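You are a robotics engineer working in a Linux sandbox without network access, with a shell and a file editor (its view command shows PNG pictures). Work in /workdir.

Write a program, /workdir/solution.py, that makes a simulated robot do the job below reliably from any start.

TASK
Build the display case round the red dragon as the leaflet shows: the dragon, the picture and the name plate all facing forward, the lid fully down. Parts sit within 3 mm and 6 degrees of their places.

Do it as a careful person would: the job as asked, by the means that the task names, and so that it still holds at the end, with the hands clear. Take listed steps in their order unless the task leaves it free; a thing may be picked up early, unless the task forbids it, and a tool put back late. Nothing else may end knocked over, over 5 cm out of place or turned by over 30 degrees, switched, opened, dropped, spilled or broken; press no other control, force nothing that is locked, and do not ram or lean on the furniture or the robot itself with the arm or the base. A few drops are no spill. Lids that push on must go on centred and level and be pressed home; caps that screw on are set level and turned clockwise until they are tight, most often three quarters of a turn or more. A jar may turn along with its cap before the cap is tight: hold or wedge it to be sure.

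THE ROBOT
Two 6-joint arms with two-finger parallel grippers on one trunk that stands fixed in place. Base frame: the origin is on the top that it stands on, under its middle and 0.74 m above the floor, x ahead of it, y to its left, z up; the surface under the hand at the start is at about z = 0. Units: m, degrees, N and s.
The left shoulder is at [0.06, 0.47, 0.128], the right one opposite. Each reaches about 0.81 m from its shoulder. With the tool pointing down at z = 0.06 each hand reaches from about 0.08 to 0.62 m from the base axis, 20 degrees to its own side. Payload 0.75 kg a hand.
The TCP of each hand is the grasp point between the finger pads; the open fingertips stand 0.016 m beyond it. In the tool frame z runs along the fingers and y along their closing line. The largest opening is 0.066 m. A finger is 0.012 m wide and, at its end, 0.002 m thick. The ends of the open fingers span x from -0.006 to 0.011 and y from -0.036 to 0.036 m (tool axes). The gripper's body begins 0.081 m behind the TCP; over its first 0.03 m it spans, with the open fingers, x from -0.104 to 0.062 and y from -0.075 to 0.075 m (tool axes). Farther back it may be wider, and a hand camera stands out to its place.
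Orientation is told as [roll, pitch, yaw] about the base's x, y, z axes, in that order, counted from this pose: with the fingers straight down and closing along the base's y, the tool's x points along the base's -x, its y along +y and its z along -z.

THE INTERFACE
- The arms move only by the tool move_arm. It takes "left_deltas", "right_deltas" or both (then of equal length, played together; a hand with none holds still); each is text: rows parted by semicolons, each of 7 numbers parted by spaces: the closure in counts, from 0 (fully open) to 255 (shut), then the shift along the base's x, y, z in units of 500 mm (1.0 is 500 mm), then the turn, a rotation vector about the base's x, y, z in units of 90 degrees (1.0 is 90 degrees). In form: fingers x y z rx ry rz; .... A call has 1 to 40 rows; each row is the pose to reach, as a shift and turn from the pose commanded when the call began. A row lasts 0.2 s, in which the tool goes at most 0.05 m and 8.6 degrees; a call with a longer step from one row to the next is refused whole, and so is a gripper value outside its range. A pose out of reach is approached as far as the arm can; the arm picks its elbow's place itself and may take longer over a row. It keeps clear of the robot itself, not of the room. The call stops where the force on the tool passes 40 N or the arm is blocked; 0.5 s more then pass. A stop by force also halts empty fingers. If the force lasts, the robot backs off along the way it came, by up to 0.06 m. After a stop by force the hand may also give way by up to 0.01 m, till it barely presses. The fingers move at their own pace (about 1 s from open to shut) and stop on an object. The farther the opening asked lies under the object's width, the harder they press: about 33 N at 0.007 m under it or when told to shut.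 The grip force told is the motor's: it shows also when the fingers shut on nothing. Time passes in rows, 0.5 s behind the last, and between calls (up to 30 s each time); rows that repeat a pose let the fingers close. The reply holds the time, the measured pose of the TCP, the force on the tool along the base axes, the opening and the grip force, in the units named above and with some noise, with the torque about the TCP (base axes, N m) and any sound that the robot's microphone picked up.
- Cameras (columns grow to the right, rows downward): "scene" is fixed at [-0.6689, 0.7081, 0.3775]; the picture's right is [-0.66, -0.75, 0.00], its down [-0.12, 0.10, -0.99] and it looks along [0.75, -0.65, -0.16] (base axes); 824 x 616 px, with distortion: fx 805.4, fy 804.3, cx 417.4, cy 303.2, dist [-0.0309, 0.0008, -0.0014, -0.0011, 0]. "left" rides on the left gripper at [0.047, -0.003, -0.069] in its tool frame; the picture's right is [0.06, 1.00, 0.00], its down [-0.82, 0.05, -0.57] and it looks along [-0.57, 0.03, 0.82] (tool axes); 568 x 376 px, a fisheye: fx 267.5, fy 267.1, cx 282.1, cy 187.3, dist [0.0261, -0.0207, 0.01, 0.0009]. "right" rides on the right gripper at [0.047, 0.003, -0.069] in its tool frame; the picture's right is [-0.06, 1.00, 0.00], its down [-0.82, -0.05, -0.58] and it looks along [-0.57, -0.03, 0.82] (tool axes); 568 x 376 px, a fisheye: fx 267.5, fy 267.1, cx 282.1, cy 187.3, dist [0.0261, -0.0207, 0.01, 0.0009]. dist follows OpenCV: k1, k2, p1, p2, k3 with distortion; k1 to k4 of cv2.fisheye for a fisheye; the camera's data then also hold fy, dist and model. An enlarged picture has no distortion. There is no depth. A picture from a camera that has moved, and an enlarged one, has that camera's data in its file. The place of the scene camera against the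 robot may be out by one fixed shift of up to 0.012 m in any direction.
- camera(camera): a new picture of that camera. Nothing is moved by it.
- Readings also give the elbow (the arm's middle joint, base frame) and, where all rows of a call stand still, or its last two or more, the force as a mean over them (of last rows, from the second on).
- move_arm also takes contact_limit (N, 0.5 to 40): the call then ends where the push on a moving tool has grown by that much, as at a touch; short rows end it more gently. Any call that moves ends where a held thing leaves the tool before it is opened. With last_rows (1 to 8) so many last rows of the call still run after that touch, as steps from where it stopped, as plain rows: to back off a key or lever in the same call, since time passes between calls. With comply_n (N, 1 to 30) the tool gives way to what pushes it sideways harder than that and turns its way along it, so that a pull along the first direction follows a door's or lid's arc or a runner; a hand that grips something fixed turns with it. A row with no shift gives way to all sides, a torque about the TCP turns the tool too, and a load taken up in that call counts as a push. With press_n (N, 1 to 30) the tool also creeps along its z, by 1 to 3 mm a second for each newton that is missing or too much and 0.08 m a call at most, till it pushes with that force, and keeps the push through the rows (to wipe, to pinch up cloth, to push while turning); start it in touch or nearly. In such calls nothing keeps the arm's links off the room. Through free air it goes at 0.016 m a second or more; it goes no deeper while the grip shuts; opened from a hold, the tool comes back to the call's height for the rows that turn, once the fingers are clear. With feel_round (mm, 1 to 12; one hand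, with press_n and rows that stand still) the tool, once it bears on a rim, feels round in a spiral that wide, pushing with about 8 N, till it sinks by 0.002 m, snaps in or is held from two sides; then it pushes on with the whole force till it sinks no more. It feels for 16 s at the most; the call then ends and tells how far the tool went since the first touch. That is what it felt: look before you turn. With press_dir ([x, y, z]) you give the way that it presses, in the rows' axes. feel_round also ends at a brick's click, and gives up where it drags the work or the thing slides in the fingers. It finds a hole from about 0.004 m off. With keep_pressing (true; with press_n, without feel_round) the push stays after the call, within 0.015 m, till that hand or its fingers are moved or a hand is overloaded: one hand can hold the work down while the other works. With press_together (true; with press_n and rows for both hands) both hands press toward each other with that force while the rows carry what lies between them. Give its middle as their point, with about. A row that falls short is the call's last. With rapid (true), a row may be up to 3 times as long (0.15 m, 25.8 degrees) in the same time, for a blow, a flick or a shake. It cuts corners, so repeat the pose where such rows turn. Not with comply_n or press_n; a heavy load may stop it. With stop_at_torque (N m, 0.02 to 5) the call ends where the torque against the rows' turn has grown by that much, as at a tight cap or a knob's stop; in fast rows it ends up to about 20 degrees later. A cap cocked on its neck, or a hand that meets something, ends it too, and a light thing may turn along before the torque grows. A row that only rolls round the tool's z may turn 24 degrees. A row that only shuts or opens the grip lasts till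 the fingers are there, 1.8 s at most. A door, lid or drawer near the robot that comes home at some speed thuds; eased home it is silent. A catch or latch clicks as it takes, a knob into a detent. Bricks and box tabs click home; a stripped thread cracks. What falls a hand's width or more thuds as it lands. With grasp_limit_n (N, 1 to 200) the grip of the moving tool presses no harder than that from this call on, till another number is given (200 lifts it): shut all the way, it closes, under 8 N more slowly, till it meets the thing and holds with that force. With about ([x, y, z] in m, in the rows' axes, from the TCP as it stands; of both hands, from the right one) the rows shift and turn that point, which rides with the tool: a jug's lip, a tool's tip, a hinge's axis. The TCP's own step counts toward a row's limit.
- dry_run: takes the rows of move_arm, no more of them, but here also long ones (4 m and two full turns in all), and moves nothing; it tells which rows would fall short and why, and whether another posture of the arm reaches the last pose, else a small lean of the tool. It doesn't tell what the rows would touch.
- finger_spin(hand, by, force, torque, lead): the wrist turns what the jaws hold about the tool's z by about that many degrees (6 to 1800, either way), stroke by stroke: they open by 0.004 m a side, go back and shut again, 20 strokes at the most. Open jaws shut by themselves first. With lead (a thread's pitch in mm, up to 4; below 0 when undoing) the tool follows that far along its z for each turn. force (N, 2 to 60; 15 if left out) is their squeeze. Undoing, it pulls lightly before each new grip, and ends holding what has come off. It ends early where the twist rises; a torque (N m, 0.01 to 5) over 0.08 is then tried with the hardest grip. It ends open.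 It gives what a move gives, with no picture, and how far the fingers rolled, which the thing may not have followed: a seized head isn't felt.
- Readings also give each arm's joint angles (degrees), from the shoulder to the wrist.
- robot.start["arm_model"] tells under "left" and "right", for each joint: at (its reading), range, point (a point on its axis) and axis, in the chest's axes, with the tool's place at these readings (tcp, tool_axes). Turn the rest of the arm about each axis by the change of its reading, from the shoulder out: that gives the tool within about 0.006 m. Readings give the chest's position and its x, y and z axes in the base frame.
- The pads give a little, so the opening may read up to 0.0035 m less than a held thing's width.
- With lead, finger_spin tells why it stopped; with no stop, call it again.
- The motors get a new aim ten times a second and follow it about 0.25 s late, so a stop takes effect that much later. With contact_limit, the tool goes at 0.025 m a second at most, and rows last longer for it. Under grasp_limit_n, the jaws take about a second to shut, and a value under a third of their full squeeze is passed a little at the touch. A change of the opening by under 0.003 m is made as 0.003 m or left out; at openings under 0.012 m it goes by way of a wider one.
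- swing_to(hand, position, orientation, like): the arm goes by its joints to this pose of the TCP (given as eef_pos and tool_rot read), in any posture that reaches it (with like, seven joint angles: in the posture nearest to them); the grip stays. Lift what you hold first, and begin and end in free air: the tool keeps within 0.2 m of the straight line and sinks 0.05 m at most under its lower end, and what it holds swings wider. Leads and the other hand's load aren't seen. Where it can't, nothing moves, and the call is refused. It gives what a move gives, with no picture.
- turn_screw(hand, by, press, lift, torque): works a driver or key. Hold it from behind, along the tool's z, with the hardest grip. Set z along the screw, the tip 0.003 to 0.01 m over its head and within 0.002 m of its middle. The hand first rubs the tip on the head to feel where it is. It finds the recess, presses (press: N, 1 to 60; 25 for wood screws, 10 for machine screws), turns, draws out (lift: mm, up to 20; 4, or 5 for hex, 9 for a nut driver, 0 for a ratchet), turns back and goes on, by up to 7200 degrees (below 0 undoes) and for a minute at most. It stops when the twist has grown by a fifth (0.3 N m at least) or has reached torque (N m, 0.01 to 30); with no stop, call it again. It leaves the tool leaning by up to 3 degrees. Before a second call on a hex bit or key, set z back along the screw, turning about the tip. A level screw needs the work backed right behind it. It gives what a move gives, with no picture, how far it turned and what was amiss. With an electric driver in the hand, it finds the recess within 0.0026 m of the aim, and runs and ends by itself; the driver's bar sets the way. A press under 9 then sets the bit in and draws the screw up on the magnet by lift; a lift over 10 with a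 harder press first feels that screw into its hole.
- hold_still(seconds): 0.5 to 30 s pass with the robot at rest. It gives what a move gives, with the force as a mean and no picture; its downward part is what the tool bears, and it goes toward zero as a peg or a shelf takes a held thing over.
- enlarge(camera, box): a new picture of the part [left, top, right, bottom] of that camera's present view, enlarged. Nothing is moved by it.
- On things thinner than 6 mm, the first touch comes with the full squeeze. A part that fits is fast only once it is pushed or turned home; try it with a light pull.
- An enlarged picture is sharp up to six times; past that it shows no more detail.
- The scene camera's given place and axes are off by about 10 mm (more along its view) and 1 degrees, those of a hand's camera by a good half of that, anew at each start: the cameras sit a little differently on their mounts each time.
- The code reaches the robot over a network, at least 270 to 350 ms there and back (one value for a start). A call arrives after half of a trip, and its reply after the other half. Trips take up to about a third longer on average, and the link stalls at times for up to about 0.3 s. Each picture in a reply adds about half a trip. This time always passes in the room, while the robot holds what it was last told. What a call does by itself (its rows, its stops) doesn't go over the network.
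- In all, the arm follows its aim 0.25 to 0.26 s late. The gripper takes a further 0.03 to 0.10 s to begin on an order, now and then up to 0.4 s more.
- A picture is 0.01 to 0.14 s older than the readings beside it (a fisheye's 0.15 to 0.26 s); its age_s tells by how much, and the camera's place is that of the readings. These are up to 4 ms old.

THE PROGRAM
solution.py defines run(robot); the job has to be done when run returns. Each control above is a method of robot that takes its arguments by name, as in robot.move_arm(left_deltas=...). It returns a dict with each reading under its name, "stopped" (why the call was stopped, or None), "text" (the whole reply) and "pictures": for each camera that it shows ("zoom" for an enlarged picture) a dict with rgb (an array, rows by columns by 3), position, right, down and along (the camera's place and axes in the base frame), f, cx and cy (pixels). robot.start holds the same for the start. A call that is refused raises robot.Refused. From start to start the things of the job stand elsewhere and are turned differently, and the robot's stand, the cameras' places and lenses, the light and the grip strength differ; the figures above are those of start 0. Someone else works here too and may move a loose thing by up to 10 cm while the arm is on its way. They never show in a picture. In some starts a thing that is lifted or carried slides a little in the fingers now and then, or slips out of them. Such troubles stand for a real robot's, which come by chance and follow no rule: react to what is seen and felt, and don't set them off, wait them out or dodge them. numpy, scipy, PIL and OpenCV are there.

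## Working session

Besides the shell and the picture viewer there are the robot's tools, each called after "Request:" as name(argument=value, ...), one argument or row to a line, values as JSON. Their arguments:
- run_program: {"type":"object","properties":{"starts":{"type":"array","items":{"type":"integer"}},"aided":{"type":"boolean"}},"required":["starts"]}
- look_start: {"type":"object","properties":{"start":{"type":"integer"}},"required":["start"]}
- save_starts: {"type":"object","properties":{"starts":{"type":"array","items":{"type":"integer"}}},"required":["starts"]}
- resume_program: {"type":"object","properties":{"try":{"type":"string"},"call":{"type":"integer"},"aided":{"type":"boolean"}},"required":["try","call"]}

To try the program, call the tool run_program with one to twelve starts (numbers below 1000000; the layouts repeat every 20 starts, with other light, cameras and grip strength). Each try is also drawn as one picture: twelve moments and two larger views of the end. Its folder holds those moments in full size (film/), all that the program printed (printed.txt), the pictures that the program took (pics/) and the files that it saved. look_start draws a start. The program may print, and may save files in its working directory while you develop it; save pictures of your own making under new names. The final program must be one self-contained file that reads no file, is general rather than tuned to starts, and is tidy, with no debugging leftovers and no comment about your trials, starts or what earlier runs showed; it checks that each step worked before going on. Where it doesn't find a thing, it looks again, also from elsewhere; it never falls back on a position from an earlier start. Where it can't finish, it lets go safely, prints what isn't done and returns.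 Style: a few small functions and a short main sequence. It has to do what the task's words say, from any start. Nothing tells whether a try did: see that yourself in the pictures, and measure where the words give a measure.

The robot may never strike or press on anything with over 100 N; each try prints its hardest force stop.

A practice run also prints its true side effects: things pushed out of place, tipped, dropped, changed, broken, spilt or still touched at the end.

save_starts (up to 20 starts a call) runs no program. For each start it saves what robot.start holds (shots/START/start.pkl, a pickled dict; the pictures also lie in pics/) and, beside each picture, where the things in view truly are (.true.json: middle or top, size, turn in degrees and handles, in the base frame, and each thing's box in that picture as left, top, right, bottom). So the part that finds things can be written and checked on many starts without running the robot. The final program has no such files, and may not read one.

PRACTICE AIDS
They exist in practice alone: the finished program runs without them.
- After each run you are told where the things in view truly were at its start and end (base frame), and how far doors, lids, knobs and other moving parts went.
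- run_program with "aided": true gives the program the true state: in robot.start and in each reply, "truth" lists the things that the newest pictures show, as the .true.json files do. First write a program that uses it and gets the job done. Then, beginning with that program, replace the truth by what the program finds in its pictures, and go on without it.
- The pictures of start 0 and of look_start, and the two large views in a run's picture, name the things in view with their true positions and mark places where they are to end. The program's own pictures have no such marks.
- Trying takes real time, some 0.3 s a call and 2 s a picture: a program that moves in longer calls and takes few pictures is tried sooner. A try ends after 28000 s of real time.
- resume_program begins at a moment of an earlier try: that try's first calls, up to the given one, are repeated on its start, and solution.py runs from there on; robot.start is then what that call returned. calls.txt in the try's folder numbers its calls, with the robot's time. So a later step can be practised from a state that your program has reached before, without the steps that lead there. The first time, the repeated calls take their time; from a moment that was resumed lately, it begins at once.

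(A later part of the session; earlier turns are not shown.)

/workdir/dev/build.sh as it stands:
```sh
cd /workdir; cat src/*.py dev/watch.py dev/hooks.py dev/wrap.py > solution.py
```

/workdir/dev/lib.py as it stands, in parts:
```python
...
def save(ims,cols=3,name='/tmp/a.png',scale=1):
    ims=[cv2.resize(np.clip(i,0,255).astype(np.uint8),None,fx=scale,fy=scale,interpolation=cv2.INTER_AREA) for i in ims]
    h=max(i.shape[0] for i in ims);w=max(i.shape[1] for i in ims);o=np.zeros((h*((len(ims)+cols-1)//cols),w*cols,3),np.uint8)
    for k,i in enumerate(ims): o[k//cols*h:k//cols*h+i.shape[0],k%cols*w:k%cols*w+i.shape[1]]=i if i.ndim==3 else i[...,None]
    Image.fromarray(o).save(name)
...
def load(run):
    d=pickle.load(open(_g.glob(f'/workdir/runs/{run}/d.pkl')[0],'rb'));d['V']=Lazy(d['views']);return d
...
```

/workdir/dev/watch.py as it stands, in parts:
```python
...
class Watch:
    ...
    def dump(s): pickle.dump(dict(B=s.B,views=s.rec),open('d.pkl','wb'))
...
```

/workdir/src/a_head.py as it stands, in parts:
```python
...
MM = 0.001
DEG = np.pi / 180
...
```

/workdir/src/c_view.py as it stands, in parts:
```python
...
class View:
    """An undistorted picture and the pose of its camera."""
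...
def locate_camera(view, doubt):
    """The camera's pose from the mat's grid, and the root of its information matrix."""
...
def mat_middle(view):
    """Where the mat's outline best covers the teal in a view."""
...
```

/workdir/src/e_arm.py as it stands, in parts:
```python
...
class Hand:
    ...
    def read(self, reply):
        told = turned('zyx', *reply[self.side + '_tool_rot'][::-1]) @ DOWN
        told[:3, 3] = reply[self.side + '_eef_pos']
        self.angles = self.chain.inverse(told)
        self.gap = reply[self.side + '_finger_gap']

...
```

Request:
run_program(
  starts=[510,511,512,513,514,515,516,517,518,519],
)

```text
start 510: the program ran to its end; ended at 344 s after 143 calls; force stops 0; side effects: none; picture: runs/066_start510/film.png
truly, at the start (base frame, m): dragon figurine middle [0.233, -0.068, 0.049], turned -117.0 degrees; name plate middle [0.423, -0.232, 0.02], turned 170.0 degrees; backdrop panel middle [0.429, 0.23, 0.058], turned -90.0 degrees; acrylic pane middle [0.369, 0.23, 0.058], turned -90.0 degrees; acrylic pane middle [0.309, 0.23, 0.058], turned -90.0 degrees; acrylic pane middle [0.249, 0.23, 0.058], turned -90.0 degrees; case lid middle [0.403, -0.123, 0.025], turned -13.0 degrees; case plinth middle [0.336, 0.045, 0.073], turned -90.0 degrees; work board middle [0.34, 0.045, 0.016], turned -90.0 degrees; display case leaflet middle [0.6, 0.045, 0.133], turned -90.0 degrees
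truly, at the end (base frame, m): dragon figurine middle [0.352, 0.044, 0.075], turned -89.0 degrees; name plate middle [0.423, -0.232, 0.02], turned 170.0 degrees; backdrop panel middle [0.429, 0.23, 0.058], turned -90.0 degrees; acrylic pane middle [0.369, 0.23, 0.058], turned -90.0 degrees; acrylic pane middle [0.309, 0.23, 0.058], turned -90.0 degrees; acrylic pane middle [0.249, 0.23, 0.058], turned -90.0 degrees; case lid middle [0.403, -0.123, 0.025], turned -13.0 degrees
Trying again: no hand can move the name plate from where it is.
Trying again: no hand can move the name plate from where it is.
Trying again: no hand can move the name plate from where it is.
Trying again: no hand can move the name plate from where it is.
Stopped: no hand can move the name plate from where it is. Not in place: name plate, backdrop, left pane, front pane, right pane, lid.

start 511: the program ran to its end; ended at 883 s after 553 calls; force stops 0; side effects: none; picture: runs/066_start511/film.png
truly, at the start (base frame, m): dragon figurine middle [0.116, -0.228, 0.049], turned -46.0 degrees; name plate middle [0.081, -0.013, 0.008], turned -117.0 degrees; backdrop panel middle [0.329, 0.18, 0.058], turned -90.0 degrees; acrylic pane middle [0.269, 0.18, 0.058], turned -90.0 degrees; acrylic pane middle [0.209, 0.18, 0.058], turned -90.0 degrees; acrylic pane middle [0.149, 0.18, 0.058], turned -90.0 degrees; case lid middle [0.295, -0.19, 0.025], turned -90.0 degrees; case plinth middle [0.236, -0.005, 0.073], turned -90.0 degrees; work board middle [0.24, -0.005, 0.016], turned -90.0 degrees; display case leaflet middle [0.503, -0.071, 0.133], turned -89.0 degrees
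truly, at the end (base frame, m): dragon figurine middle [0.251, -0.006, 0.075], turned -90.0 degrees; name plate middle [0.174, -0.005, 0.043], turned -90.0 degrees; backdrop panel middle [0.3, -0.005, 0.088], turned -90.0 degrees; acrylic pane middle [0.25, 0.044, 0.088], turned 180.0 degrees; acrylic pane middle [0.201, -0.006, 0.088], turned -90.0 degrees; acrylic pane middle [0.25, -0.056, 0.088], turned 180.0 degrees; case lid middle [0.25, -0.006, 0.147], turned -180.0 degrees
The display case is built.

start 512: the program ran to its end; ended at 739 s after 479 calls; force stops 0; side effects: none; picture: runs/066_start512/film.png
truly, at the start (base frame, m): dragon figurine middle [0.154, -0.16, 0.049], turned 48.0 degrees; name plate middle [0.242, -0.152, 0.02], turned -56.0 degrees; backdrop panel middle [0.379, 0.23, 0.058], turned -90.0 degrees; acrylic pane middle [0.319, 0.23, 0.058], turned -90.0 degrees; acrylic pane middle [0.259, 0.23, 0.058], turned -90.0 degrees; acrylic pane middle [0.199, 0.23, 0.058], turned -90.0 degrees; case lid middle [0.342, -0.18, 0.025], turned 97.0 degrees; case plinth middle [0.286, 0.045, 0.073], turned -90.0 degrees; work board middle [0.29, 0.045, 0.016], turned -90.0 degrees; display case leaflet middle [0.554, 0.092, 0.133], turned -90.0 degrees
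truly, at the end (base frame, m): dragon figurine middle [0.301, 0.043, 0.075], turned -90.0 degrees; name plate middle [0.224, 0.045, 0.043], turned -90.0 degrees; backdrop panel middle [0.35, 0.045, 0.088], turned -90.0 degrees; acrylic pane middle [0.3, 0.095, 0.088], turned -180.0 degrees; acrylic pane middle [0.25, 0.045, 0.088], turned 90.0 degrees; acrylic pane middle [0.3, -0.005, 0.088], turned 0.0 degrees; case lid middle [0.3, 0.045, 0.147], turned 0.0 degrees
The display case is built.

start 513: the program ran to its end; ended at 850 s after 541 calls; force stops 0; side effects: none; picture: runs/066_start513/film.png
truly, at the start (base frame, m): dragon figurine middle [0.119, -0.12, 0.049], turned 177.0 degrees; name plate middle [0.319, -0.27, 0.02], turned -156.0 degrees; backdrop panel middle [0.329, 0.18, 0.058], turned -90.0 degrees; acrylic pane middle [0.269, 0.18, 0.058], turned -90.0 degrees; acrylic pane middle [0.209, 0.18, 0.058], turned -90.0 degrees; acrylic pane middle [0.149, 0.18, 0.058], turned -90.0 degrees; case lid middle [0.311, -0.155, 0.025], turned -179.0 degrees; case plinth middle [0.236, -0.005, 0.073], turned -90.0 degrees; work board middle [0.24, -0.005, 0.016], turned -90.0 degrees; display case leaflet middle [0.501, 0.037, 0.133], turned -91.0 degrees
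truly, at the end (base frame, m): dragon figurine middle [0.251, -0.006, 0.075], turned -90.0 degrees; name plate middle [0.174, -0.005, 0.043], turned -90.0 degrees; backdrop panel middle [0.301, -0.006, 0.088], turned -90.0 degrees; acrylic pane middle [0.251, 0.045, 0.088], turned 0.0 degrees; acrylic pane middle [0.201, -0.005, 0.088], turned -90.0 degrees; acrylic pane middle [0.25, -0.055, 0.088], turned 180.0 degrees; case lid middle [0.25, -0.005, 0.147], turned 90.0 degrees
The display case is built.

start 514: the program ran to its end; ended at 720 s after 478 calls; force stops 0; side effects: none; picture: runs/066_start514/film.png
truly, at the start (base frame, m): dragon figurine middle [0.327, -0.284, 0.049], turned -107.0 degrees; name plate middle [0.134, -0.223, 0.02], turned -150.0 degrees; backdrop panel middle [0.329, 0.18, 0.058], turned -90.0 degrees; acrylic pane middle [0.269, 0.18, 0.058], turned -90.0 degrees; acrylic pane middle [0.209, 0.18, 0.058], turned -90.0 degrees; acrylic pane middle [0.149, 0.18, 0.058], turned -90.0 degrees; case lid middle [0.271, -0.165, 0.025], turned 88.0 degrees; display case leaflet middle [0.505, 0.043, 0.133], turned -89.0 degrees; case plinth middle [0.236, -0.005, 0.073], turned -90.0 degrees; work board middle [0.24, -0.005, 0.016], turned -90.0 degrees
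truly, at the end (base frame, m): dragon figurine middle [0.251, -0.006, 0.075], turned -90.0 degrees; name plate middle [0.174, -0.005, 0.043], turned -89.0 degrees; backdrop panel middle [0.3, -0.005, 0.088], turned -90.0 degrees; acrylic pane middle [0.25, 0.046, 0.088], turned 0.0 degrees; acrylic pane middle [0.2, -0.005, 0.088], turned -90.0 degrees; acrylic pane middle [0.25, -0.054, 0.088], turned -180.0 degrees; case lid middle [0.25, -0.005, 0.147], turned 0.0 degrees
The display case is built.

start 515: the program ran to its end; ended at 799 s after 514 calls; force stops 0; side effects: none; picture: runs/066_start515/film.png
truly, at the start (base frame, m): dragon figurine middle [0.167, 0.057, 0.049], turned -84.0 degrees; name plate middle [0.16, -0.097, 0.02], turned 178.0 degrees; backdrop panel middle [0.379, 0.28, 0.058], turned -90.0 degrees; acrylic pane middle [0.319, 0.28, 0.058], turned -90.0 degrees; acrylic pane middle [0.259, 0.28, 0.058], turned -90.0 degrees; acrylic pane middle [0.199, 0.28, 0.058], turned -90.0 degrees; case lid middle [0.33, -0.07, 0.025], turned -82.0 degrees; case plinth middle [0.286, 0.095, 0.073], turned -90.0 degrees; work board middle [0.29, 0.095, 0.016], turned -90.0 degrees; display case leaflet middle [0.552, 0.069, 0.133], turned -91.0 degrees
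truly, at the end (base frame, m): dragon figurine middle [0.301, 0.094, 0.075], turned -90.0 degrees; name plate middle [0.224, 0.095, 0.043], turned -90.0 degrees; backdrop panel middle [0.351, 0.094, 0.088], turned -90.0 degrees; acrylic pane middle [0.3, 0.144, 0.088], turned 0.0 degrees; acrylic pane middle [0.25, 0.094, 0.088], turned -90.0 degrees; acrylic pane middle [0.3, 0.044, 0.088], turned 0.0 degrees; case lid middle [0.301, 0.094, 0.147], turned -90.0 degrees; case plinth middle [0.286, 0.095, 0.073], turned -90.0 degrees; work board middle [0.29, 0.095, 0.016], turned -90.0 degrees
Trying again: the lid is no longer where it was.
The display case is built.

start 516: the program ran to its end; ended at 785 s after 505 calls; force stops 0; side effects: none; picture: runs/066_start516/film.png
truly, at the start (base frame, m): dragon figurine middle [0.169, -0.182, 0.049], turned 173.0 degrees; name plate middle [0.141, -0.092, 0.018], turned 158.0 degrees; backdrop panel middle [0.379, 0.23, 0.058], turned -90.0 degrees; acrylic pane middle [0.319, 0.23, 0.058], turned -90.0 degrees; acrylic pane middle [0.259, 0.23, 0.058], turned -90.0 degrees; acrylic pane middle [0.199, 0.23, 0.058], turned -90.0 degrees; case lid middle [0.35, -0.168, 0.025], turned -80.0 degrees; case plinth middle [0.286, 0.045, 0.073], turned -90.0 degrees; work board middle [0.29, 0.045, 0.016], turned -90.0 degrees; display case leaflet middle [0.553, -0.006, 0.133], turned -90.0 degrees
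truly, at the end (base frame, m): dragon figurine middle [0.301, 0.043, 0.075], turned -90.0 degrees; name plate middle [0.225, 0.045, 0.043], turned -90.0 degrees; backdrop panel middle [0.351, 0.044, 0.088], turned -90.0 degrees; acrylic pane middle [0.301, 0.094, 0.088], turned 180.0 degrees; acrylic pane middle [0.251, 0.044, 0.088], turned 90.0 degrees; acrylic pane middle [0.3, -0.006, 0.088], turned 180.0 degrees; case lid middle [0.3, 0.044, 0.147], turned 90.0 degrees
The display case is built.

start 517: the program ran to its end; ended at 799 s after 521 calls; force stops 0; side effects: none; picture: runs/066_start517/film.png
truly, at the start (base frame, m): dragon figurine middle [0.103, -0.027, 0.049], turned -83.0 degrees; name plate middle [0.114, 0.115, 0.02], turned -143.0 degrees; backdrop panel middle [0.329, 0.23, 0.058], turned -90.0 degrees; acrylic pane middle [0.269, 0.23, 0.058], turned -90.0 degrees; acrylic pane middle [0.209, 0.23, 0.058], turned -90.0 degrees; acrylic pane middle [0.149, 0.23, 0.058], turned -90.0 degrees; case lid middle [0.264, -0.099, 0.025], turned 0.0 degrees; case plinth middle [0.236, 0.045, 0.073], turned -90.0 degrees; work board middle [0.24, 0.045, 0.016], turned -90.0 degrees; display case leaflet middle [0.499, 0.062, 0.133], turned -88.0 degrees
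truly, at the end (base frame, m): dragon figurine middle [0.251, 0.043, 0.075], turned -91.0 degrees; name plate middle [0.174, 0.045, 0.043], turned -90.0 degrees; backdrop panel middle [0.3, 0.044, 0.088], turned -90.0 degrees; acrylic pane middle [0.25, 0.094, 0.088], turned 0.0 degrees; acrylic pane middle [0.2, 0.044, 0.088], turned 90.0 degrees; acrylic pane middle [0.25, -0.006, 0.088], turned 180.0 degrees; case lid middle [0.249, 0.044, 0.147], turned 180.0 degrees
The display case is built.

start 518: the program ran to its end; ended at 675 s after 453 calls; force stops 0; side effects: none; picture: runs/066_start518/film.png
truly, at the start (base frame, m): dragon figurine middle [0.145, -0.146, 0.049], turned 178.0 degrees; name plate middle [0.116, -0.076, 0.02], turned -38.0 degrees; backdrop panel middle [0.329, 0.18, 0.058], turned -90.0 degrees; acrylic pane middle [0.269, 0.18, 0.058], turned -90.0 degrees; acrylic pane middle [0.209, 0.18, 0.058], turned -90.0 degrees; acrylic pane middle [0.149, 0.18, 0.058], turned -90.0 degrees; case lid middle [0.315, -0.211, 0.025], turned 77.0 degrees; case plinth middle [0.236, -0.005, 0.073], turned -90.0 degrees; display case leaflet middle [0.5, -0.005, 0.133], turned -90.0 degrees; work board middle [0.24, -0.005, 0.016], turned -90.0 degrees
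truly, at the end (base frame, m): dragon figurine middle [0.252, -0.007, 0.075], turned -91.0 degrees; name plate middle [0.174, -0.005, 0.043], turned -90.0 degrees; backdrop panel middle [0.301, -0.006, 0.088], turned -90.0 degrees; acrylic pane middle [0.251, 0.045, 0.088], turned 180.0 degrees; acrylic pane middle [0.201, -0.005, 0.088], turned -90.0 degrees; acrylic pane middle [0.25, -0.055, 0.088], turned 180.0 degrees; case lid middle [0.25, -0.005, 0.147], turned -90.0 degrees
The display case is built.

start 519: the program ran to its end; ended at 719 s after 467 calls; force stops 0; side effects: none; picture: runs/066_start519/film.png
truly, at the start (base frame, m): dragon figurine middle [0.27, -0.266, 0.045], turned 81.0 degrees; name plate middle [0.166, -0.166, 0.02], turned -122.0 degrees; backdrop panel middle [0.379, 0.23, 0.058], turned -90.0 degrees; acrylic pane middle [0.319, 0.23, 0.058], turned -90.0 degrees; acrylic pane middle [0.259, 0.23, 0.058], turned -90.0 degrees; acrylic pane middle [0.199, 0.23, 0.058], turned -90.0 degrees; case lid middle [0.366, -0.111, 0.025], turned -178.0 degrees; case plinth middle [0.286, 0.045, 0.073], turned -90.0 degrees; work board middle [0.29, 0.045, 0.016], turned -90.0 degrees; display case leaflet middle [0.55, 0.045, 0.133], turned -90.0 degrees
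truly, at the end (base frame, m): dragon figurine middle [0.301, 0.044, 0.075], turned -90.0 degrees; name plate middle [0.224, 0.045, 0.043], turned -90.0 degrees; backdrop panel middle [0.35, 0.044, 0.088], turned -90.0 degrees; acrylic pane middle [0.3, 0.095, 0.088], turned 0.0 degrees; acrylic pane middle [0.25, 0.044, 0.088], turned 90.0 degrees; acrylic pane middle [0.3, -0.005, 0.088], turned 0.0 degrees; case lid middle [0.3, 0.045, 0.147], turned 90.0 degrees
The display case is built.
```

```bash
cd /workdir; cat dev/mock.py; cat dev/hooks.py | head -80; cat dev/wrap.py; cat dev/lib.py
```

```text
exec(open('/workdir/dev/lib.py').read())
import json
class R: pass
def mock(s):
    r=R();r.start=pickle.load(open(f'/workdir/shots/{s}/start.pkl','rb'))
    T=json.load(open(f'/workdir/shots/{s}/pics/000_scene.true.json'))['things']
    B=np.array([t for t in T if t['name']=='work board'][0]['centre'])*[1,1,0]
    b=Bench(r,Plinth(),kit())
    for h in b.hands: h.model.base=rigid(-B)
    for p,n,nm,cen in ((b.parts[0],'figurine','dragon figurine',40.5),(b.parts[1],'plate','name plate',12),(b.parts[-1],'lid','case lid',16.5)):
        t=[t for t in T if t['name']==nm][0];p.pose=rigid(t['centre']-B)@turned('z',t['yaw']+90)@rigid((0,0,-cen*MM))
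        if t['tilt']>5:
            try: Q=pickle.load(open(f'/tmp/P_{n}_{s}.pkl','rb'))
            except Exception: continue
            if n=='plate':
                S=[Q@rigid((0,0,.012))@turned('zx',a,c)@rigid((0,0,-.012)) for a in (0,180) for c in (0,180)]
                Q=max(S,key=lambda q:q[:3,1]@p.pose[:3,1]-abs(tilt(q)/DEG-t['tilt'])/30)
            p.pose=Q
    return b
if __name__=='__main__':
  for s in map(int,sys.argv[1:]):
    b=mock(s);o=[f'{s}:']
    for p in b.parts:
        for k in range(4):
            t0=time.time()
            try: h,g,w,goal,seat=choose_move(b,p)
            except Failed as e: o.append(p.name[:2]+' FAIL');p.pose=p.places[0];break
            o.append(f"{p.name[:2]}:{h.side[0]}w{w/MM:.0f}l{180-tilt(g)/DEG:.0f}"+('' if seat else f'->{(goal[:2,3]/MM).round()}')+(f' {time.time()-t0:.0f}s' if time.time()-t0>2 else ''))
            p.pose=goal
            if seat: break
    print(*o,flush=True)
import warnings;warnings.simplefilter('ignore',UserWarning)
import time,traceback
LOG=open('log.txt','w')
def log(*a): print(*a,file=LOG,flush=True)
WW=[None];LASTFIT=[None]
_fit,_best=fit,best_fit
def fit(shape,*a):
    r=_fit(shape,*a);LASTFIT[0]=(shape,*r);return r
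def best_fit(shape,*a):
    r=_best(shape,*a);LASTFIT[0]=(shape,*r);return r
_look=Hand.look
LOOKS=[]
def look(h,box=NEAR_VIEW):
    v=_look(h,box);WW[0].own(h,v,TAG[-1]);WW[0].rec[-1]['rgb']=cv2.imencode('.jpg',WW[0].rec[-1]['rgb'],[1,97])[1];LOOKS[:]=[v];return v
Hand.look=look
_fix=Hand.fix
def fix(h,*a):
    p=h.pose;n=len(h.model.fixes);v=_fix(h,*a);v.located=len(h.model.fixes)>n;WW[0].rec[-1].update(pose=v.pose,located=v.located,tool=h.pose);v.jump=offset(h.pose,p)/U6;LOOKS[:]=[v];return v
Hand.fix=fix
TAG=['']
def P6(p): return np.r_[p[:3,3]/MM,Rotation.from_matrix(p[:3,:3]).as_euler('xyz',degrees=True)].round(1)
def hook(name,after=None):
    f=globals()[name]
    def g(*a,**k):
        TAG.append(name)
        try: r=f(*a,**k)
        except Exception as e: log(' '*len(TAG),name,'RAISED',repr(e)[:200],'call',WW[0].n,'v',len(WW[0].rec)-1);raise
        finally: TAG.pop()
        log(' '*len(TAG),name,f'c{WW[0].n} v{len(WW[0].rec)-1}',*(after(r,*a) if after else ()));return r
    globals()[name]=g
def note(part,pose): WW[0].rec[-1].update(part=part.name,ppose=pose)
_fl=fit_load
def fit_load(*a):
    r=_fl(*a);LASTFIT[0]=(None,*r);return r
_rc=recognise
def recognise(*a):
    r=_rc(*a)
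    if r is not None: LASTFIT[0]=(None,r,_fit(a[1].shape,r,a[2],(.4,),spread(.1,.1),a[0].hiders(a[1]))[1])
    return r
def m(): return f'm{LASTFIT[0][2]:.2f}' if LASTFIT[0] else ''
def lv(): return f"loc{int(LOOKS[0].located)} j{norm(LOOKS[0].jump[:3]):.1f}" if hasattr(LOOKS[0],'jump') else ''
hook('inspect',lambda r,b,p,s,*_:(p.name,r,(s/MM).round(),m(),P6(LASTFIT[0][1]),note(p,LASTFIT[0][1]) or ''))
hook('find_in_rack',lambda r,b,p:(p.name,P6(p.pose)))
hook('locate',lambda r,b,p:(p.name,P6(p.pose)))
hook('look_again',lambda r,b,h,p:(lv(),m(),P6(p.pose),note(p,p.pose) or ''))
hook('check_hold',lambda r,b,h:(lv(),m(),'at',P6(h.pose@h.hold),'tip',(carry(inv(h.hold),TIP[None])[0]/MM).round(1),'gap',round(h.gap/MM,1),note(h.load,h.pose@h.hold) or ''))
hook('choose_move',lambda r,b,p:(p.name,r[0].side,P6(r[1]@rigid(TIP)@DOWN),r[2],P6(r[3]),r[4]))
STEPS=[];_creep=Hand.slide
def creep(h,a):
    r=_creep(h,a)
    if h.load: STEPS.append(h.pose@h.hold)
    return r
Hand.slide=creep
APP=[];_app=Hand.approach;_set=Hand.settle
def app(h,*a): r=_app(h,*a);APP.append(r);return r
_sl2=Hand.slide
def sl2(h,a):
    r=_sl2(h,a)
    if APP: APP[-1]=r
    return r
Hand.slide=sl2
def sett(h,*a): APP.clear();_set(h,*a);log(' '*len(TAG),' settle',*['%.1f,%.1f,%.1f'%tuple(r[:3]/MM) for r in APP])
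Hand.approach=app;Hand.settle=sett
def steps(aim):
    o=' '.join('%.1f,%.1f,%.1f@%.1f'%tuple((offset(p,aim)/U6)[[0,1,5,2]]) for p in STEPS[-4:]);STEPS.clear();return o
hook('lower',lambda r,h,aim,*a:(steps(aim),))
hook('track_plinth',lambda r,b,*a:(m(),P6(b.plinth.pose)[[0,1,5]]))
hook('travel',lambda r,b,h,g:((offset(h.pose,g)[:3]/MM).round(),))
hook('headroom',lambda r,*a:(round(r/MM),))
for _n in ('pick','put','enter','calibrate','find_panes'): hook(_n)
_run=run
def run(robot):
    W=WW[0]=Watch(robot)
    try: _run(W)
    except Exception as e: print(traceback.format_exc()[-700:])
    finally: W.dump()
import glob as _g, pickle, sys, time
for _f in sorted(_g.glob('/workdir/src/*.py')): exec(compile(open(_f).read(),_f,'exec'))
from PIL import Image
np.set_printoptions(precision=2,suppress=True,linewidth=200)
def save(ims,cols=3,name='/tmp/a.png',scale=1):
    ims=[cv2.resize(np.clip(i,0,255).astype(np.uint8),None,fx=scale,fy=scale,interpolation=cv2.INTER_AREA) for i in ims]
    h=max(i.shape[0] for i in ims);w=max(i.shape[1] for i in ims);o=np.zeros((h*((len(ims)+cols-1)//cols),w*cols,3),np.uint8)
    for k,i in enumerate(ims): o[k//cols*h:k//cols*h+i.shape[0],k%cols*w:k%cols*w+i.shape[1]]=i if i.ndim==3 else i[...,None]
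    Image.fromarray(o).save(name)
class Lazy:
    def __init__(s,l): s.l=l
    def __len__(s): return len(s.l)
    def __getitem__(s,k):
        i=dict(s.l[k])
        if i['rgb'].ndim<3: i['rgb']=cv2.imdecode(i['rgb'],1)
        v=View(i,i['pose'],[(finger_pair(FINGER_BULK,i['gap']),i['tool'])] if 'tool' in i else []);v.i=i;v.located=i['located'];return v
def load(run):
    d=pickle.load(open(_g.glob(f'/workdir/runs/{run}/d.pkl')[0],'rb'));d['V']=Lazy(d['views']);return d
U6=np.repeat([MM,DEG],3)
def draw(v,shape,pose,im=None,col=(0,255,0),hiders=(),creases=True,gamma=.7):
    im=(255*(v.rgb/255.)**gamma).astype(np.uint8) if im is None else im
    p,_,_=shape.edges(v,pose,creases,list(hiders)+v.hiders)
    for x,y in v.project(p).round().astype(int): im[y,x]=col
    return im
RUNS=sorted((f.split('/')[-2] for f in _g.glob('/workdir/runs/0[01][019]_start*/d.pkl') if not f.split('/')[-2].startswith('019')),key=lambda r:int(r.split('start')[1]))
def cases(n):
    C=pickle.load(open(f'/tmp/{n}.pkl','rb'))
    for c in C:
        c['V']=[View(i,i['pose']) for i in c['views']];t=c['t']=c['views'][-1]['truth']
        c['moved']=any(i['truth']['centre']!=t['centre'] for i in c['views'])
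        c['P']=rigid(t['centre']-c['B'])@turned('z',t['yaw']+90);c['s']=int(c['run'].split('start')[1])
    return C
```

View /workdir/runs/066_start510/film.png

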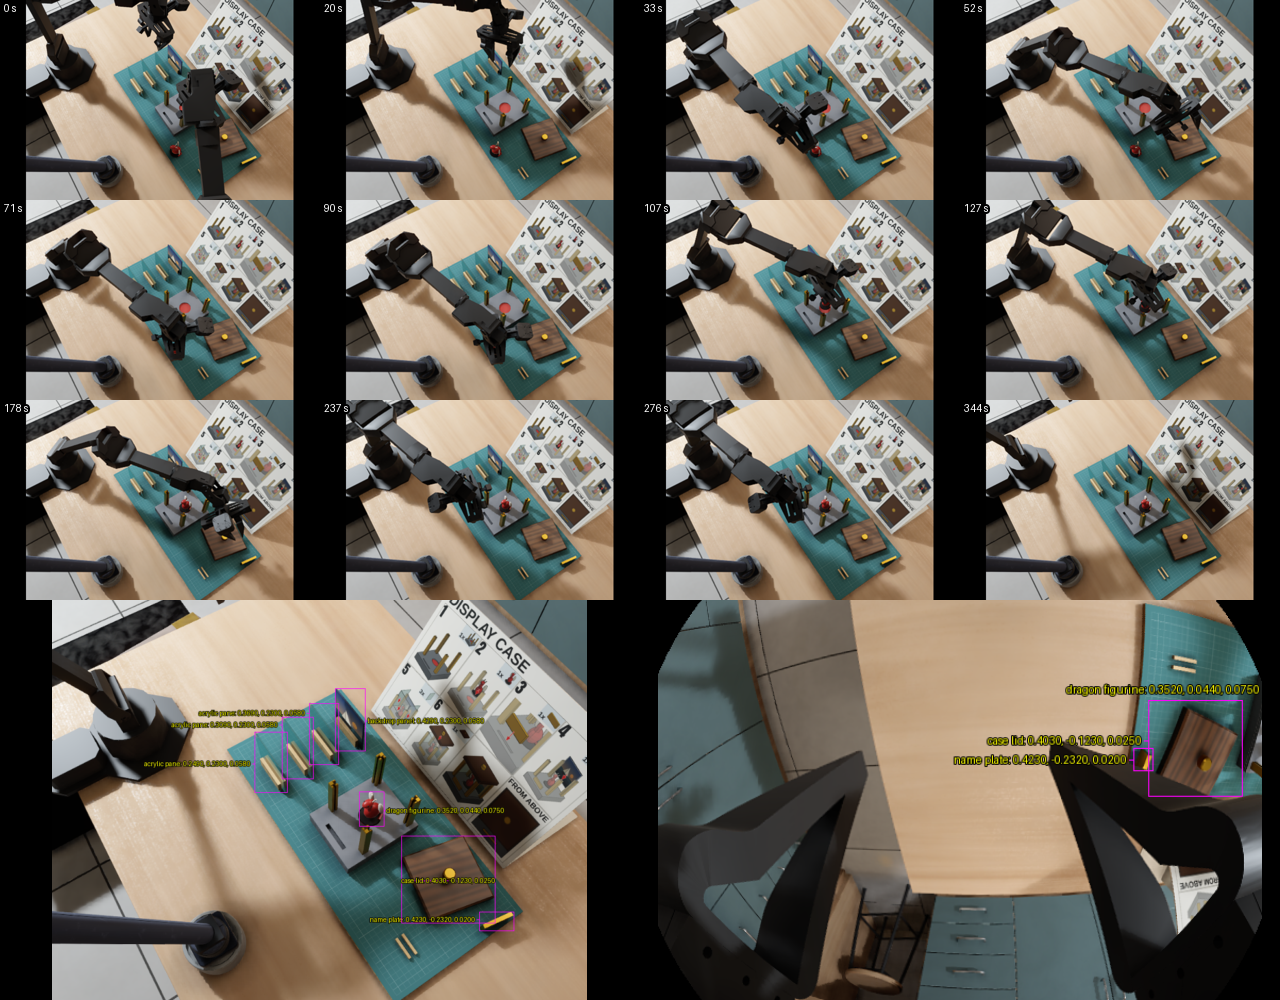

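```bash
cd /workdir && sh dev/build.sh; cut -c1-110 runs/066_start510/calls.txt | head -50; cat dev/seq.py dev/pp.py
```

```text
1 0.2 s enlarge
2 0.7 s enlarge
3 2.2 s move_arm
4 2.6 s enlarge
5 3.0 s enlarge
6 3.5 s enlarge
7 5.0 s enlarge
8 5.5 s enlarge
9 7.2 s move_arm
10 7.6 s enlarge
11 8.0 s enlarge
12 8.5 s enlarge
13 14.4 s move_arm
14 17.0 s move_arm
15 17.3 s enlarge
16 20.4 s move_arm
17 20.7 s enlarge
18 23.9 s move_arm
19 24.2 s enlarge
20 26.9 s move_arm
21 27.2 s enlarge
22 27.8 s enlarge
23 30.3 s move_arm
24 30.6 s enlarge
25 33.1 s move_arm
26 33.4 s enlarge
27 38.6 s move_arm
28 38.9 s enlarge
29 39.5 s enlarge
30 43.1 s move_arm
31 43.4 s enlarge
32 45.6 s move_arm
33 45.9 s enlarge
34 49.7 s move_arm
35 50.0 s enlarge
36 52.1 s move_arm
37 52.4 s enlarge
38 56.0 s move_arm
39 56.3 s enlarge
40 56.9 s enlarge
41 60.1 s move_arm
42 60.4 s enlarge
43 60.9 s enlarge
44 64.2 s move_arm
45 64.5 s enlarge
46 66.2 s move_arm
47 66.5 s enlarge
48 71.4 s move_arm
49 71.7 s enlarge
50 74.0 s move_arm
import sys,json,glob,os,numpy as np
run=sys.argv[1];a,b=int(sys.argv[2]),int(sys.argv[3])
calls=[l.split() for l in open(f'/workdir/runs/{run}/calls.txt')]
pics=sorted(glob.glob(f'/workdir/runs/{run}/pics/*_zoom.json'),key=lambda f:int(os.path.basename(f).split('_')[0]))
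k=0;t0=0;o=''
for c in calls:
    n=int(c[0]);t=float(c[1])
    if c[3]=='enlarge':
        j=json.load(open(pics[k]))
        if a<=n<=b: print(o,'|',n,t,os.path.basename(pics[k])[:-10],(np.array(j['position'])*1000).round(),np.round(j['along'],2));o=''
        k+=1
    elif a<=n<=b: o+=f' {t-t0:.1f}'
    t0=t
print(o,k,len(pics))
import sys,cv2,numpy as np
run,cols,sc=sys.argv[1],int(sys.argv[2]),float(sys.argv[3]);ims=[]
for n in sys.argv[4:]:
    im=cv2.imread(f'/workdir/runs/{run}/pics/{int(n):03d}_zoom.png');h,w=im.shape[:2];s=sc*568/max(h,w)
    im=cv2.resize(im,None,fx=s,fy=s,interpolation=cv2.INTER_AREA);S=int(sc*568)+1;c=np.zeros((S,S,3),np.uint8);c[:im.shape[0],:im.shape[1]]=im
    cv2.putText(c,n,(4,18),0,.6,(0,255,255),2);ims.append(c)
while len(ims)%cols: ims.append(0*ims[0])
cv2.imwrite('/tmp/a.png',np.vstack([np.hstack(ims[i:i+cols]) for i in range(0,len(ims),cols)]))
```

Request:
run_program(
  starts=[510],
  aided=true,
)

```text
start 510: the program ran to its end; ended at 330 s after 134 calls; force stops 0; side effects: none; picture: runs/067_start510/film.png
truly, at the start (base frame, m): dragon figurine middle [0.233, -0.068, 0.049], turned -117.0 degrees; name plate middle [0.423, -0.232, 0.02], turned 170.0 degrees; backdrop panel middle [0.429, 0.23, 0.058], turned -90.0 degrees; acrylic pane middle [0.369, 0.23, 0.058], turned -90.0 degrees; acrylic pane middle [0.309, 0.23, 0.058], turned -90.0 degrees; acrylic pane middle [0.249, 0.23, 0.058], turned -90.0 degrees; case lid middle [0.403, -0.123, 0.025], turned -13.0 degrees; case plinth middle [0.336, 0.045, 0.073], turned -90.0 degrees; work board middle [0.34, 0.045, 0.016], turned -90.0 degrees; display case leaflet middle [0.6, 0.045, 0.133], turned -90.0 degrees
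truly, at the end (base frame, m): dragon figurine middle [0.35, 0.043, 0.075], turned -92.0 degrees; name plate middle [0.423, -0.232, 0.02], turned 170.0 degrees; backdrop panel middle [0.429, 0.23, 0.058], turned -90.0 degrees; acrylic pane middle [0.369, 0.23, 0.058], turned -90.0 degrees; acrylic pane middle [0.309, 0.23, 0.058], turned -90.0 degrees; acrylic pane middle [0.249, 0.23, 0.058], turned -90.0 degrees; case lid middle [0.403, -0.123, 0.025], turned -13.0 degrees
Trying again: no hand can move the name plate from where it is.
Trying again: no hand can move the name plate from where it is.
Trying again: no hand can move the name plate from where it is.
Trying again: no hand can move the name plate from where it is.
Stopped: no hand can move the name plate from where it is. Not in place: name plate, backdrop, left pane, front pane, right pane, lid.
```

```bash
cd /workdir && head -24 runs/067_start510/log.txt | cut -c1-200; cat dev/watch.py; python dev/pp.py 066_start510 3 0.7 3 4 5 8 9 10; ls runs/066_start510/pics | head -30
```

```text
  calibrate c6 v4
  calibrate c12 v9
   travel c13 v9 [-1. -0. -0.]
  find_panes c15 v10
   inspect c19 v12 plinth True [10.  0. 36.] m0.57 [-0.   0.3 -0.  -0.   0.  -0. ] 
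  locate c19 v12 plinth [-0.   0.3 -0.  -0.   0.  -0. ]
   inspect c26 v16 dragon True [-110. -111.   43.] m0.69 [-106.9 -112.     8.     0.     0.   -26.8] 
  locate c26 v16 dragon [-106.9 -112.     8.     0.     0.   -26.8]
   inspect c33 v20 name plate False [  78. -172.   20.] m0.21 [  61.9 -191.    37.1   15.1   48.5  165.3] 
   inspect c40 v24 name plate True [  80. -278.   20.] m0.85 [  83.1 -277.2    8.     0.    -0.  -100.2] 
  locate c40 v24 name plate [  83.1 -277.2    8.     0.    -0.  -100.2]
   inspect c47 v28 lid True [  59. -169.   39.] m0.82 [  63.  -168.     8.    -0.     0.    76.7] 
  locate c47 v28 lid [  63.  -168.     8.    -0.     0.    76.7]
  choose_move c47 v28 dragon left [-7.  0. 48.  0. -5.  0.] 0.012 [10.   0.3 34.  -0.   0.  -0. ] 0.004
   travel c48 v28 [-1.  1. -8.]
   look_again c49 v29 loc1 j0.5 m0.72 [-106.9 -112.     7.8    0.     0.1  -26.8] 
    settle 1.9,-3.3,4.2 -0.0,1.5,-2.0 -0.8,-0.9,0.8
   look_again c56 v30 loc1 j0.6 m0.71 [-106.9 -112.     7.9    0.     0.1  -26.8] 
    settle 0.1,-0.5,0.5
   look_again c59 v31 loc1 j0.5 m0.73 [-106.9 -112.     7.8   -0.     0.1  -26.8] 
   check_hold c62 v32 loc1 j0.4 m0.74 at [-107.3 -110.    25.8    0.2    0.2  -27.2] tip [-6.2 -0.  47.3] gap 10.8 
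  pick c62 v32
   travel c63 v32 [-2.  3.  1.]
   check_hold c64 v33 loc1 j0.9 m0.74 at [ 8.5  3.4 61.9  0.   0.2  0.3] tip [-6.3 -0.1 47.3] gap 10.8 
import pickle
class Watch:
    """dev wrapper: keeps truth, logs odd replies, scene close-ups"""
    def __init__(s,robot):
        s.robot=robot;s.start=robot.start;s.Refused=robot.Refused;s.truth=robot.start.get('truth',[]);s.rec=[];s.last=None;s.n=0
        b=[t for t in s.truth if t['name']=='work board'];s.B=np.array(b[0]['centre'])*[1,1,0] if b else None
    def __getattr__(s,n):
        def f(**k):
            r=getattr(s.robot,n)(**k);s.last=r;s.n+=1
            if r.get('truth'): s.truth=r['truth']
            for key in r:
                if 'reach' in key or 'sound' in key or 'heard' in key: log('REPLY',s.n,key,r[key])
            return r
        return f
    def scene(s,point,radius,tag=''):
        p=s.start['pictures']['scene'];l=carry(inv(camera_pose(p)),(np.array(point)+s.B)[None])[0]
        c=np.array([p['cx'],p['cy']])+p['f']*l[:2]/l[2];h=max(p['f']*radius/l[2],52)*np.array([1.33,1])
        c=np.clip(c,h,np.array([824,616])-h)
        z=s.enlarge(camera='scene',box=[int(x) for x in (*(c-h),*(c+h))])['pictures']['zoom']
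        s.keep(View(z,rigid(-s.B)@camera_pose(z)),tag=tag,side='scene')
    def keep(s,v,**i):
        s.rec.append(dict(i,rgb=v.rgb.astype(np.uint8),f=v.focal,cx=v.centre[0],cy=v.centre[1],pose=v.pose,located=getattr(v,'located',None),truth=s.truth))

    def own(s,h,v,tag): s.keep(v,tag=tag,side=h.side,tool=h.pose,gap=h.gap,hold=h.hold)
    def dump(s): pickle.dump(dict(B=s.B,views=s.rec),open('d.pkl','wb'))
U6=np.repeat([MM,DEG],3);np.set_printoptions(precision=2,suppress=True,linewidth=200)
000_left.json
000_left.png
000_right.json
000_right.png
000_scene.json
000_scene.png
001_zoom.json
001_zoom.png
002_zoom.json
002_zoom.png
004_zoom.json
004_zoom.png
005_zoom.json
005_zoom.png
006_zoom.json
006_zoom.png
007_zoom.json
007_zoom.png
008_zoom.json
008_zoom.png
011_zoom.json
011_zoom.png
012_zoom.json
012_zoom.png
013_zoom.json
013_zoom.png
017_zoom.json
017_zoom.png
020_zoom.json
020_zoom.png[ WARN:0@0.005] global loadsave.cpp:275 findDecoder imread_('/workdir/runs/066_start510/pics/003_zoom.png'): can't open/read file: check file path/integrity
Traceback (most recent call last):
  File "/workdir/dev/pp.py", line 4, in <module>
    im=cv2.imread(f'/workdir/runs/{run}/pics/{int(n):03d}_zoom.png');h,w=im.shape[:2];s=sc*568/max(h,w)
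                                                                         ^^^^^^^^
AttributeError: 'NoneType' object has no attribute 'shape'
```

View /tmp/a.png

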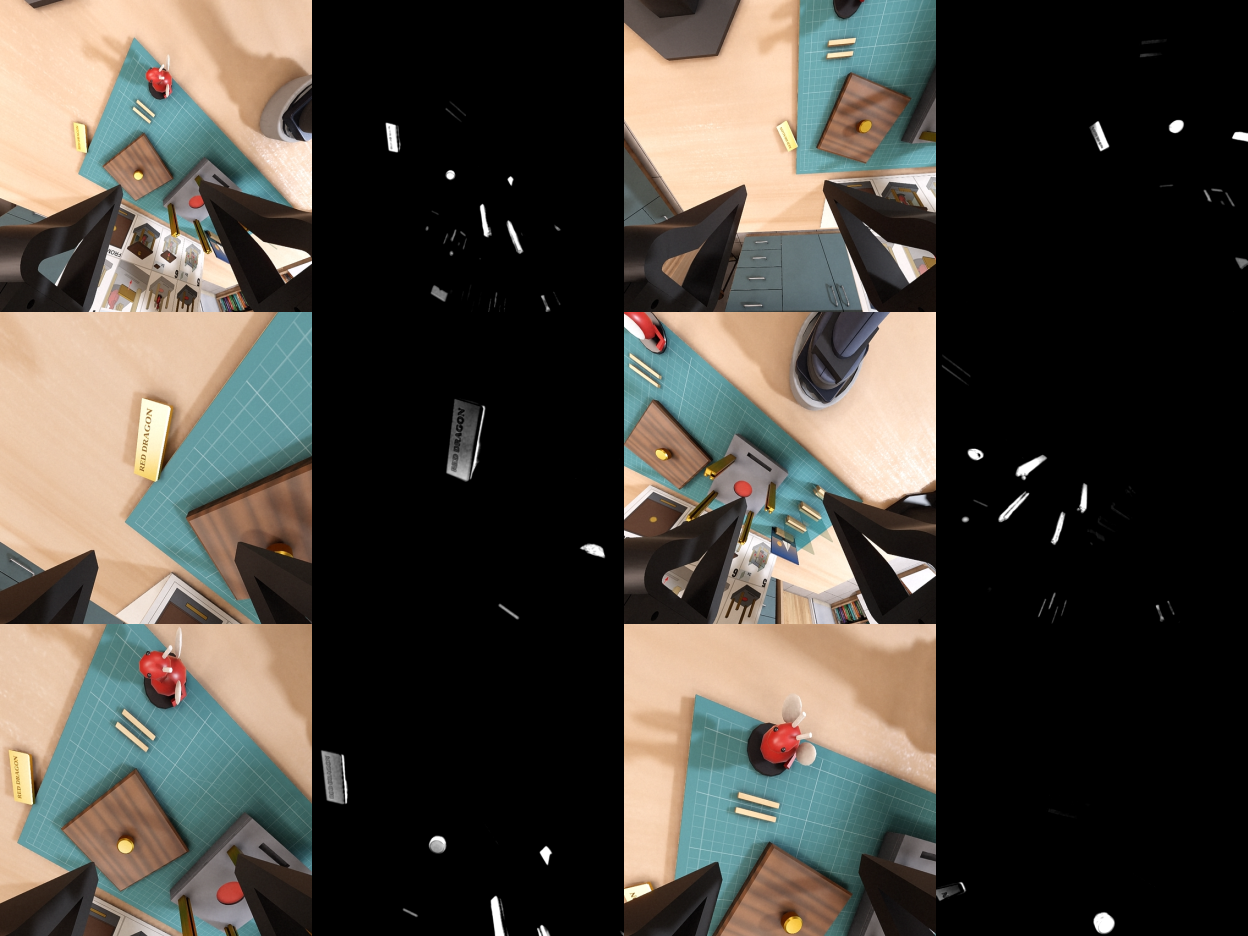

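```bash
cd /workdir && cat > /tmp/c.py <<'E'
exec(open('/workdir/dev/lib.py').read())
d=load('067_start510');V=d['V']
print(d['B'])
for k in range(len(V)):
    i=V.l[k]
    if k<14 or i['side']=='right': print(k,i['side'],i['tag'],(i['tool'][:3,3]/MM).round())
save([V[k].rgb for k in (2,3,4,7,8,9)],3,scale=.7)
E
python /tmp/c.py
```

```text
[0.34 0.04 0.  ]
0 left calibrate [345. 235. 234.]
1 left calibrate [345. 236. 234.]
2 left calibrate [269. 171. 259.]
3 left calibrate [269. 171. 259.]
4 left calibrate [269. 171. 259.]
5 right calibrate [280. -63. 257.]
6 right calibrate [280. -63. 257.]
7 right calibrate [ 271. -169.  258.]
8 right calibrate [ 271. -169.  257.]
9 right calibrate [ 271. -169.  257.]
10 left find_panes [ 50. 196. 223.]
11 left inspect [ 45.  90. 213.]
12 left inspect [-42.  11. 233.]
13 left locate [ -90. -112.  247.]
```

View /tmp/a.png

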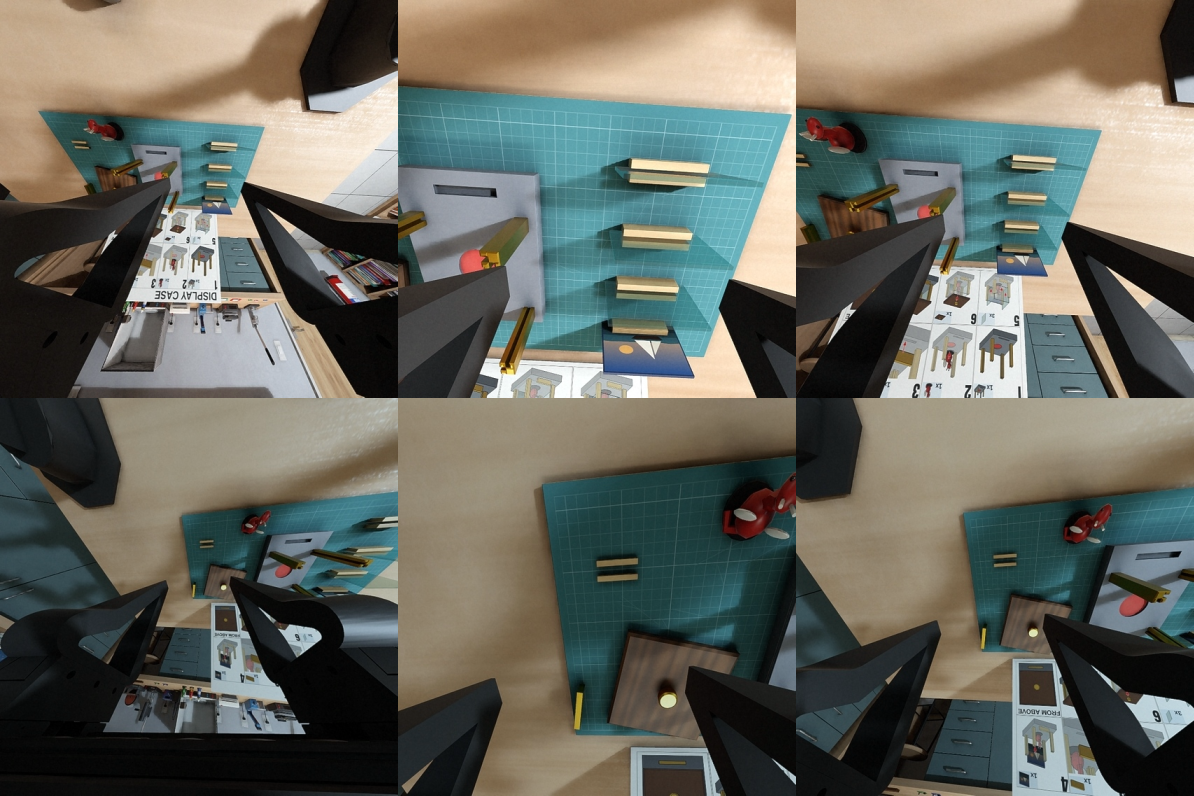

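```bash
cd /workdir && cat > dev/mats.py <<'E'
exec(open('/workdir/dev/lib.py').read())
import os
from multiprocessing import Pool
def one(f):
    run=f.split('/')[-2]
    try: d=load(run)
    except Exception: return []
    V=d['V'];o=[]
    if d['B'] is None: return []
    for k in range(len(V)-1):
        i=V.l[k]
        if i.get('tag')=='calibrate' and i['f']<150:
            w,n=V[k],V[k+1]
            try: w.pose,_=locate_camera(n,8.75*DEG)
            except Exception as e: continue
            o.append(dict(run=run,side=i['side'],B=d['B'],pic=dict(rgb=w.rgb.astype(np.uint8),f=i['f'],cx=i['cx'],cy=i['cy']),pose=w.pose))
    return o
if __name__=='__main__':
    fs={}
    for f in sorted(_g.glob('/workdir/runs/0[2-9]*/d.pkl')): fs[f.split('start')[1]]=f
    with Pool(4) as p: R=sum(p.map(one,fs.values()),[])
    pickle.dump(R,open('/tmp/mats.pkl','wb'));print(len(R))
E
time python dev/mats.py && cat > /tmp/c.py <<'E'
exec(open('/workdir/dev/lib.py').read())
R=pickle.load(open('/tmp/mats.pkl','rb'))
for r in R:
    v=View(r['pic'],r['pose']);m=mat_middle(v);q=np.round(m/.05)*.05
    e=(m-q)[:2]/MM;t=(q-r['B'])[:2]/MM
    if abs(e).max()>6 or abs(t).max()>26: print(r['run'],r['side'],e.round(),t.round())
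E
python /tmp/c.py
```

```text
120
027_start27 right [0. 0.] [-40.   5.]
067_start510 right [ 8. 20.] [  10. -945.]
real	7m45.323s
user	15m22.723s
sys	0m0.997s
```

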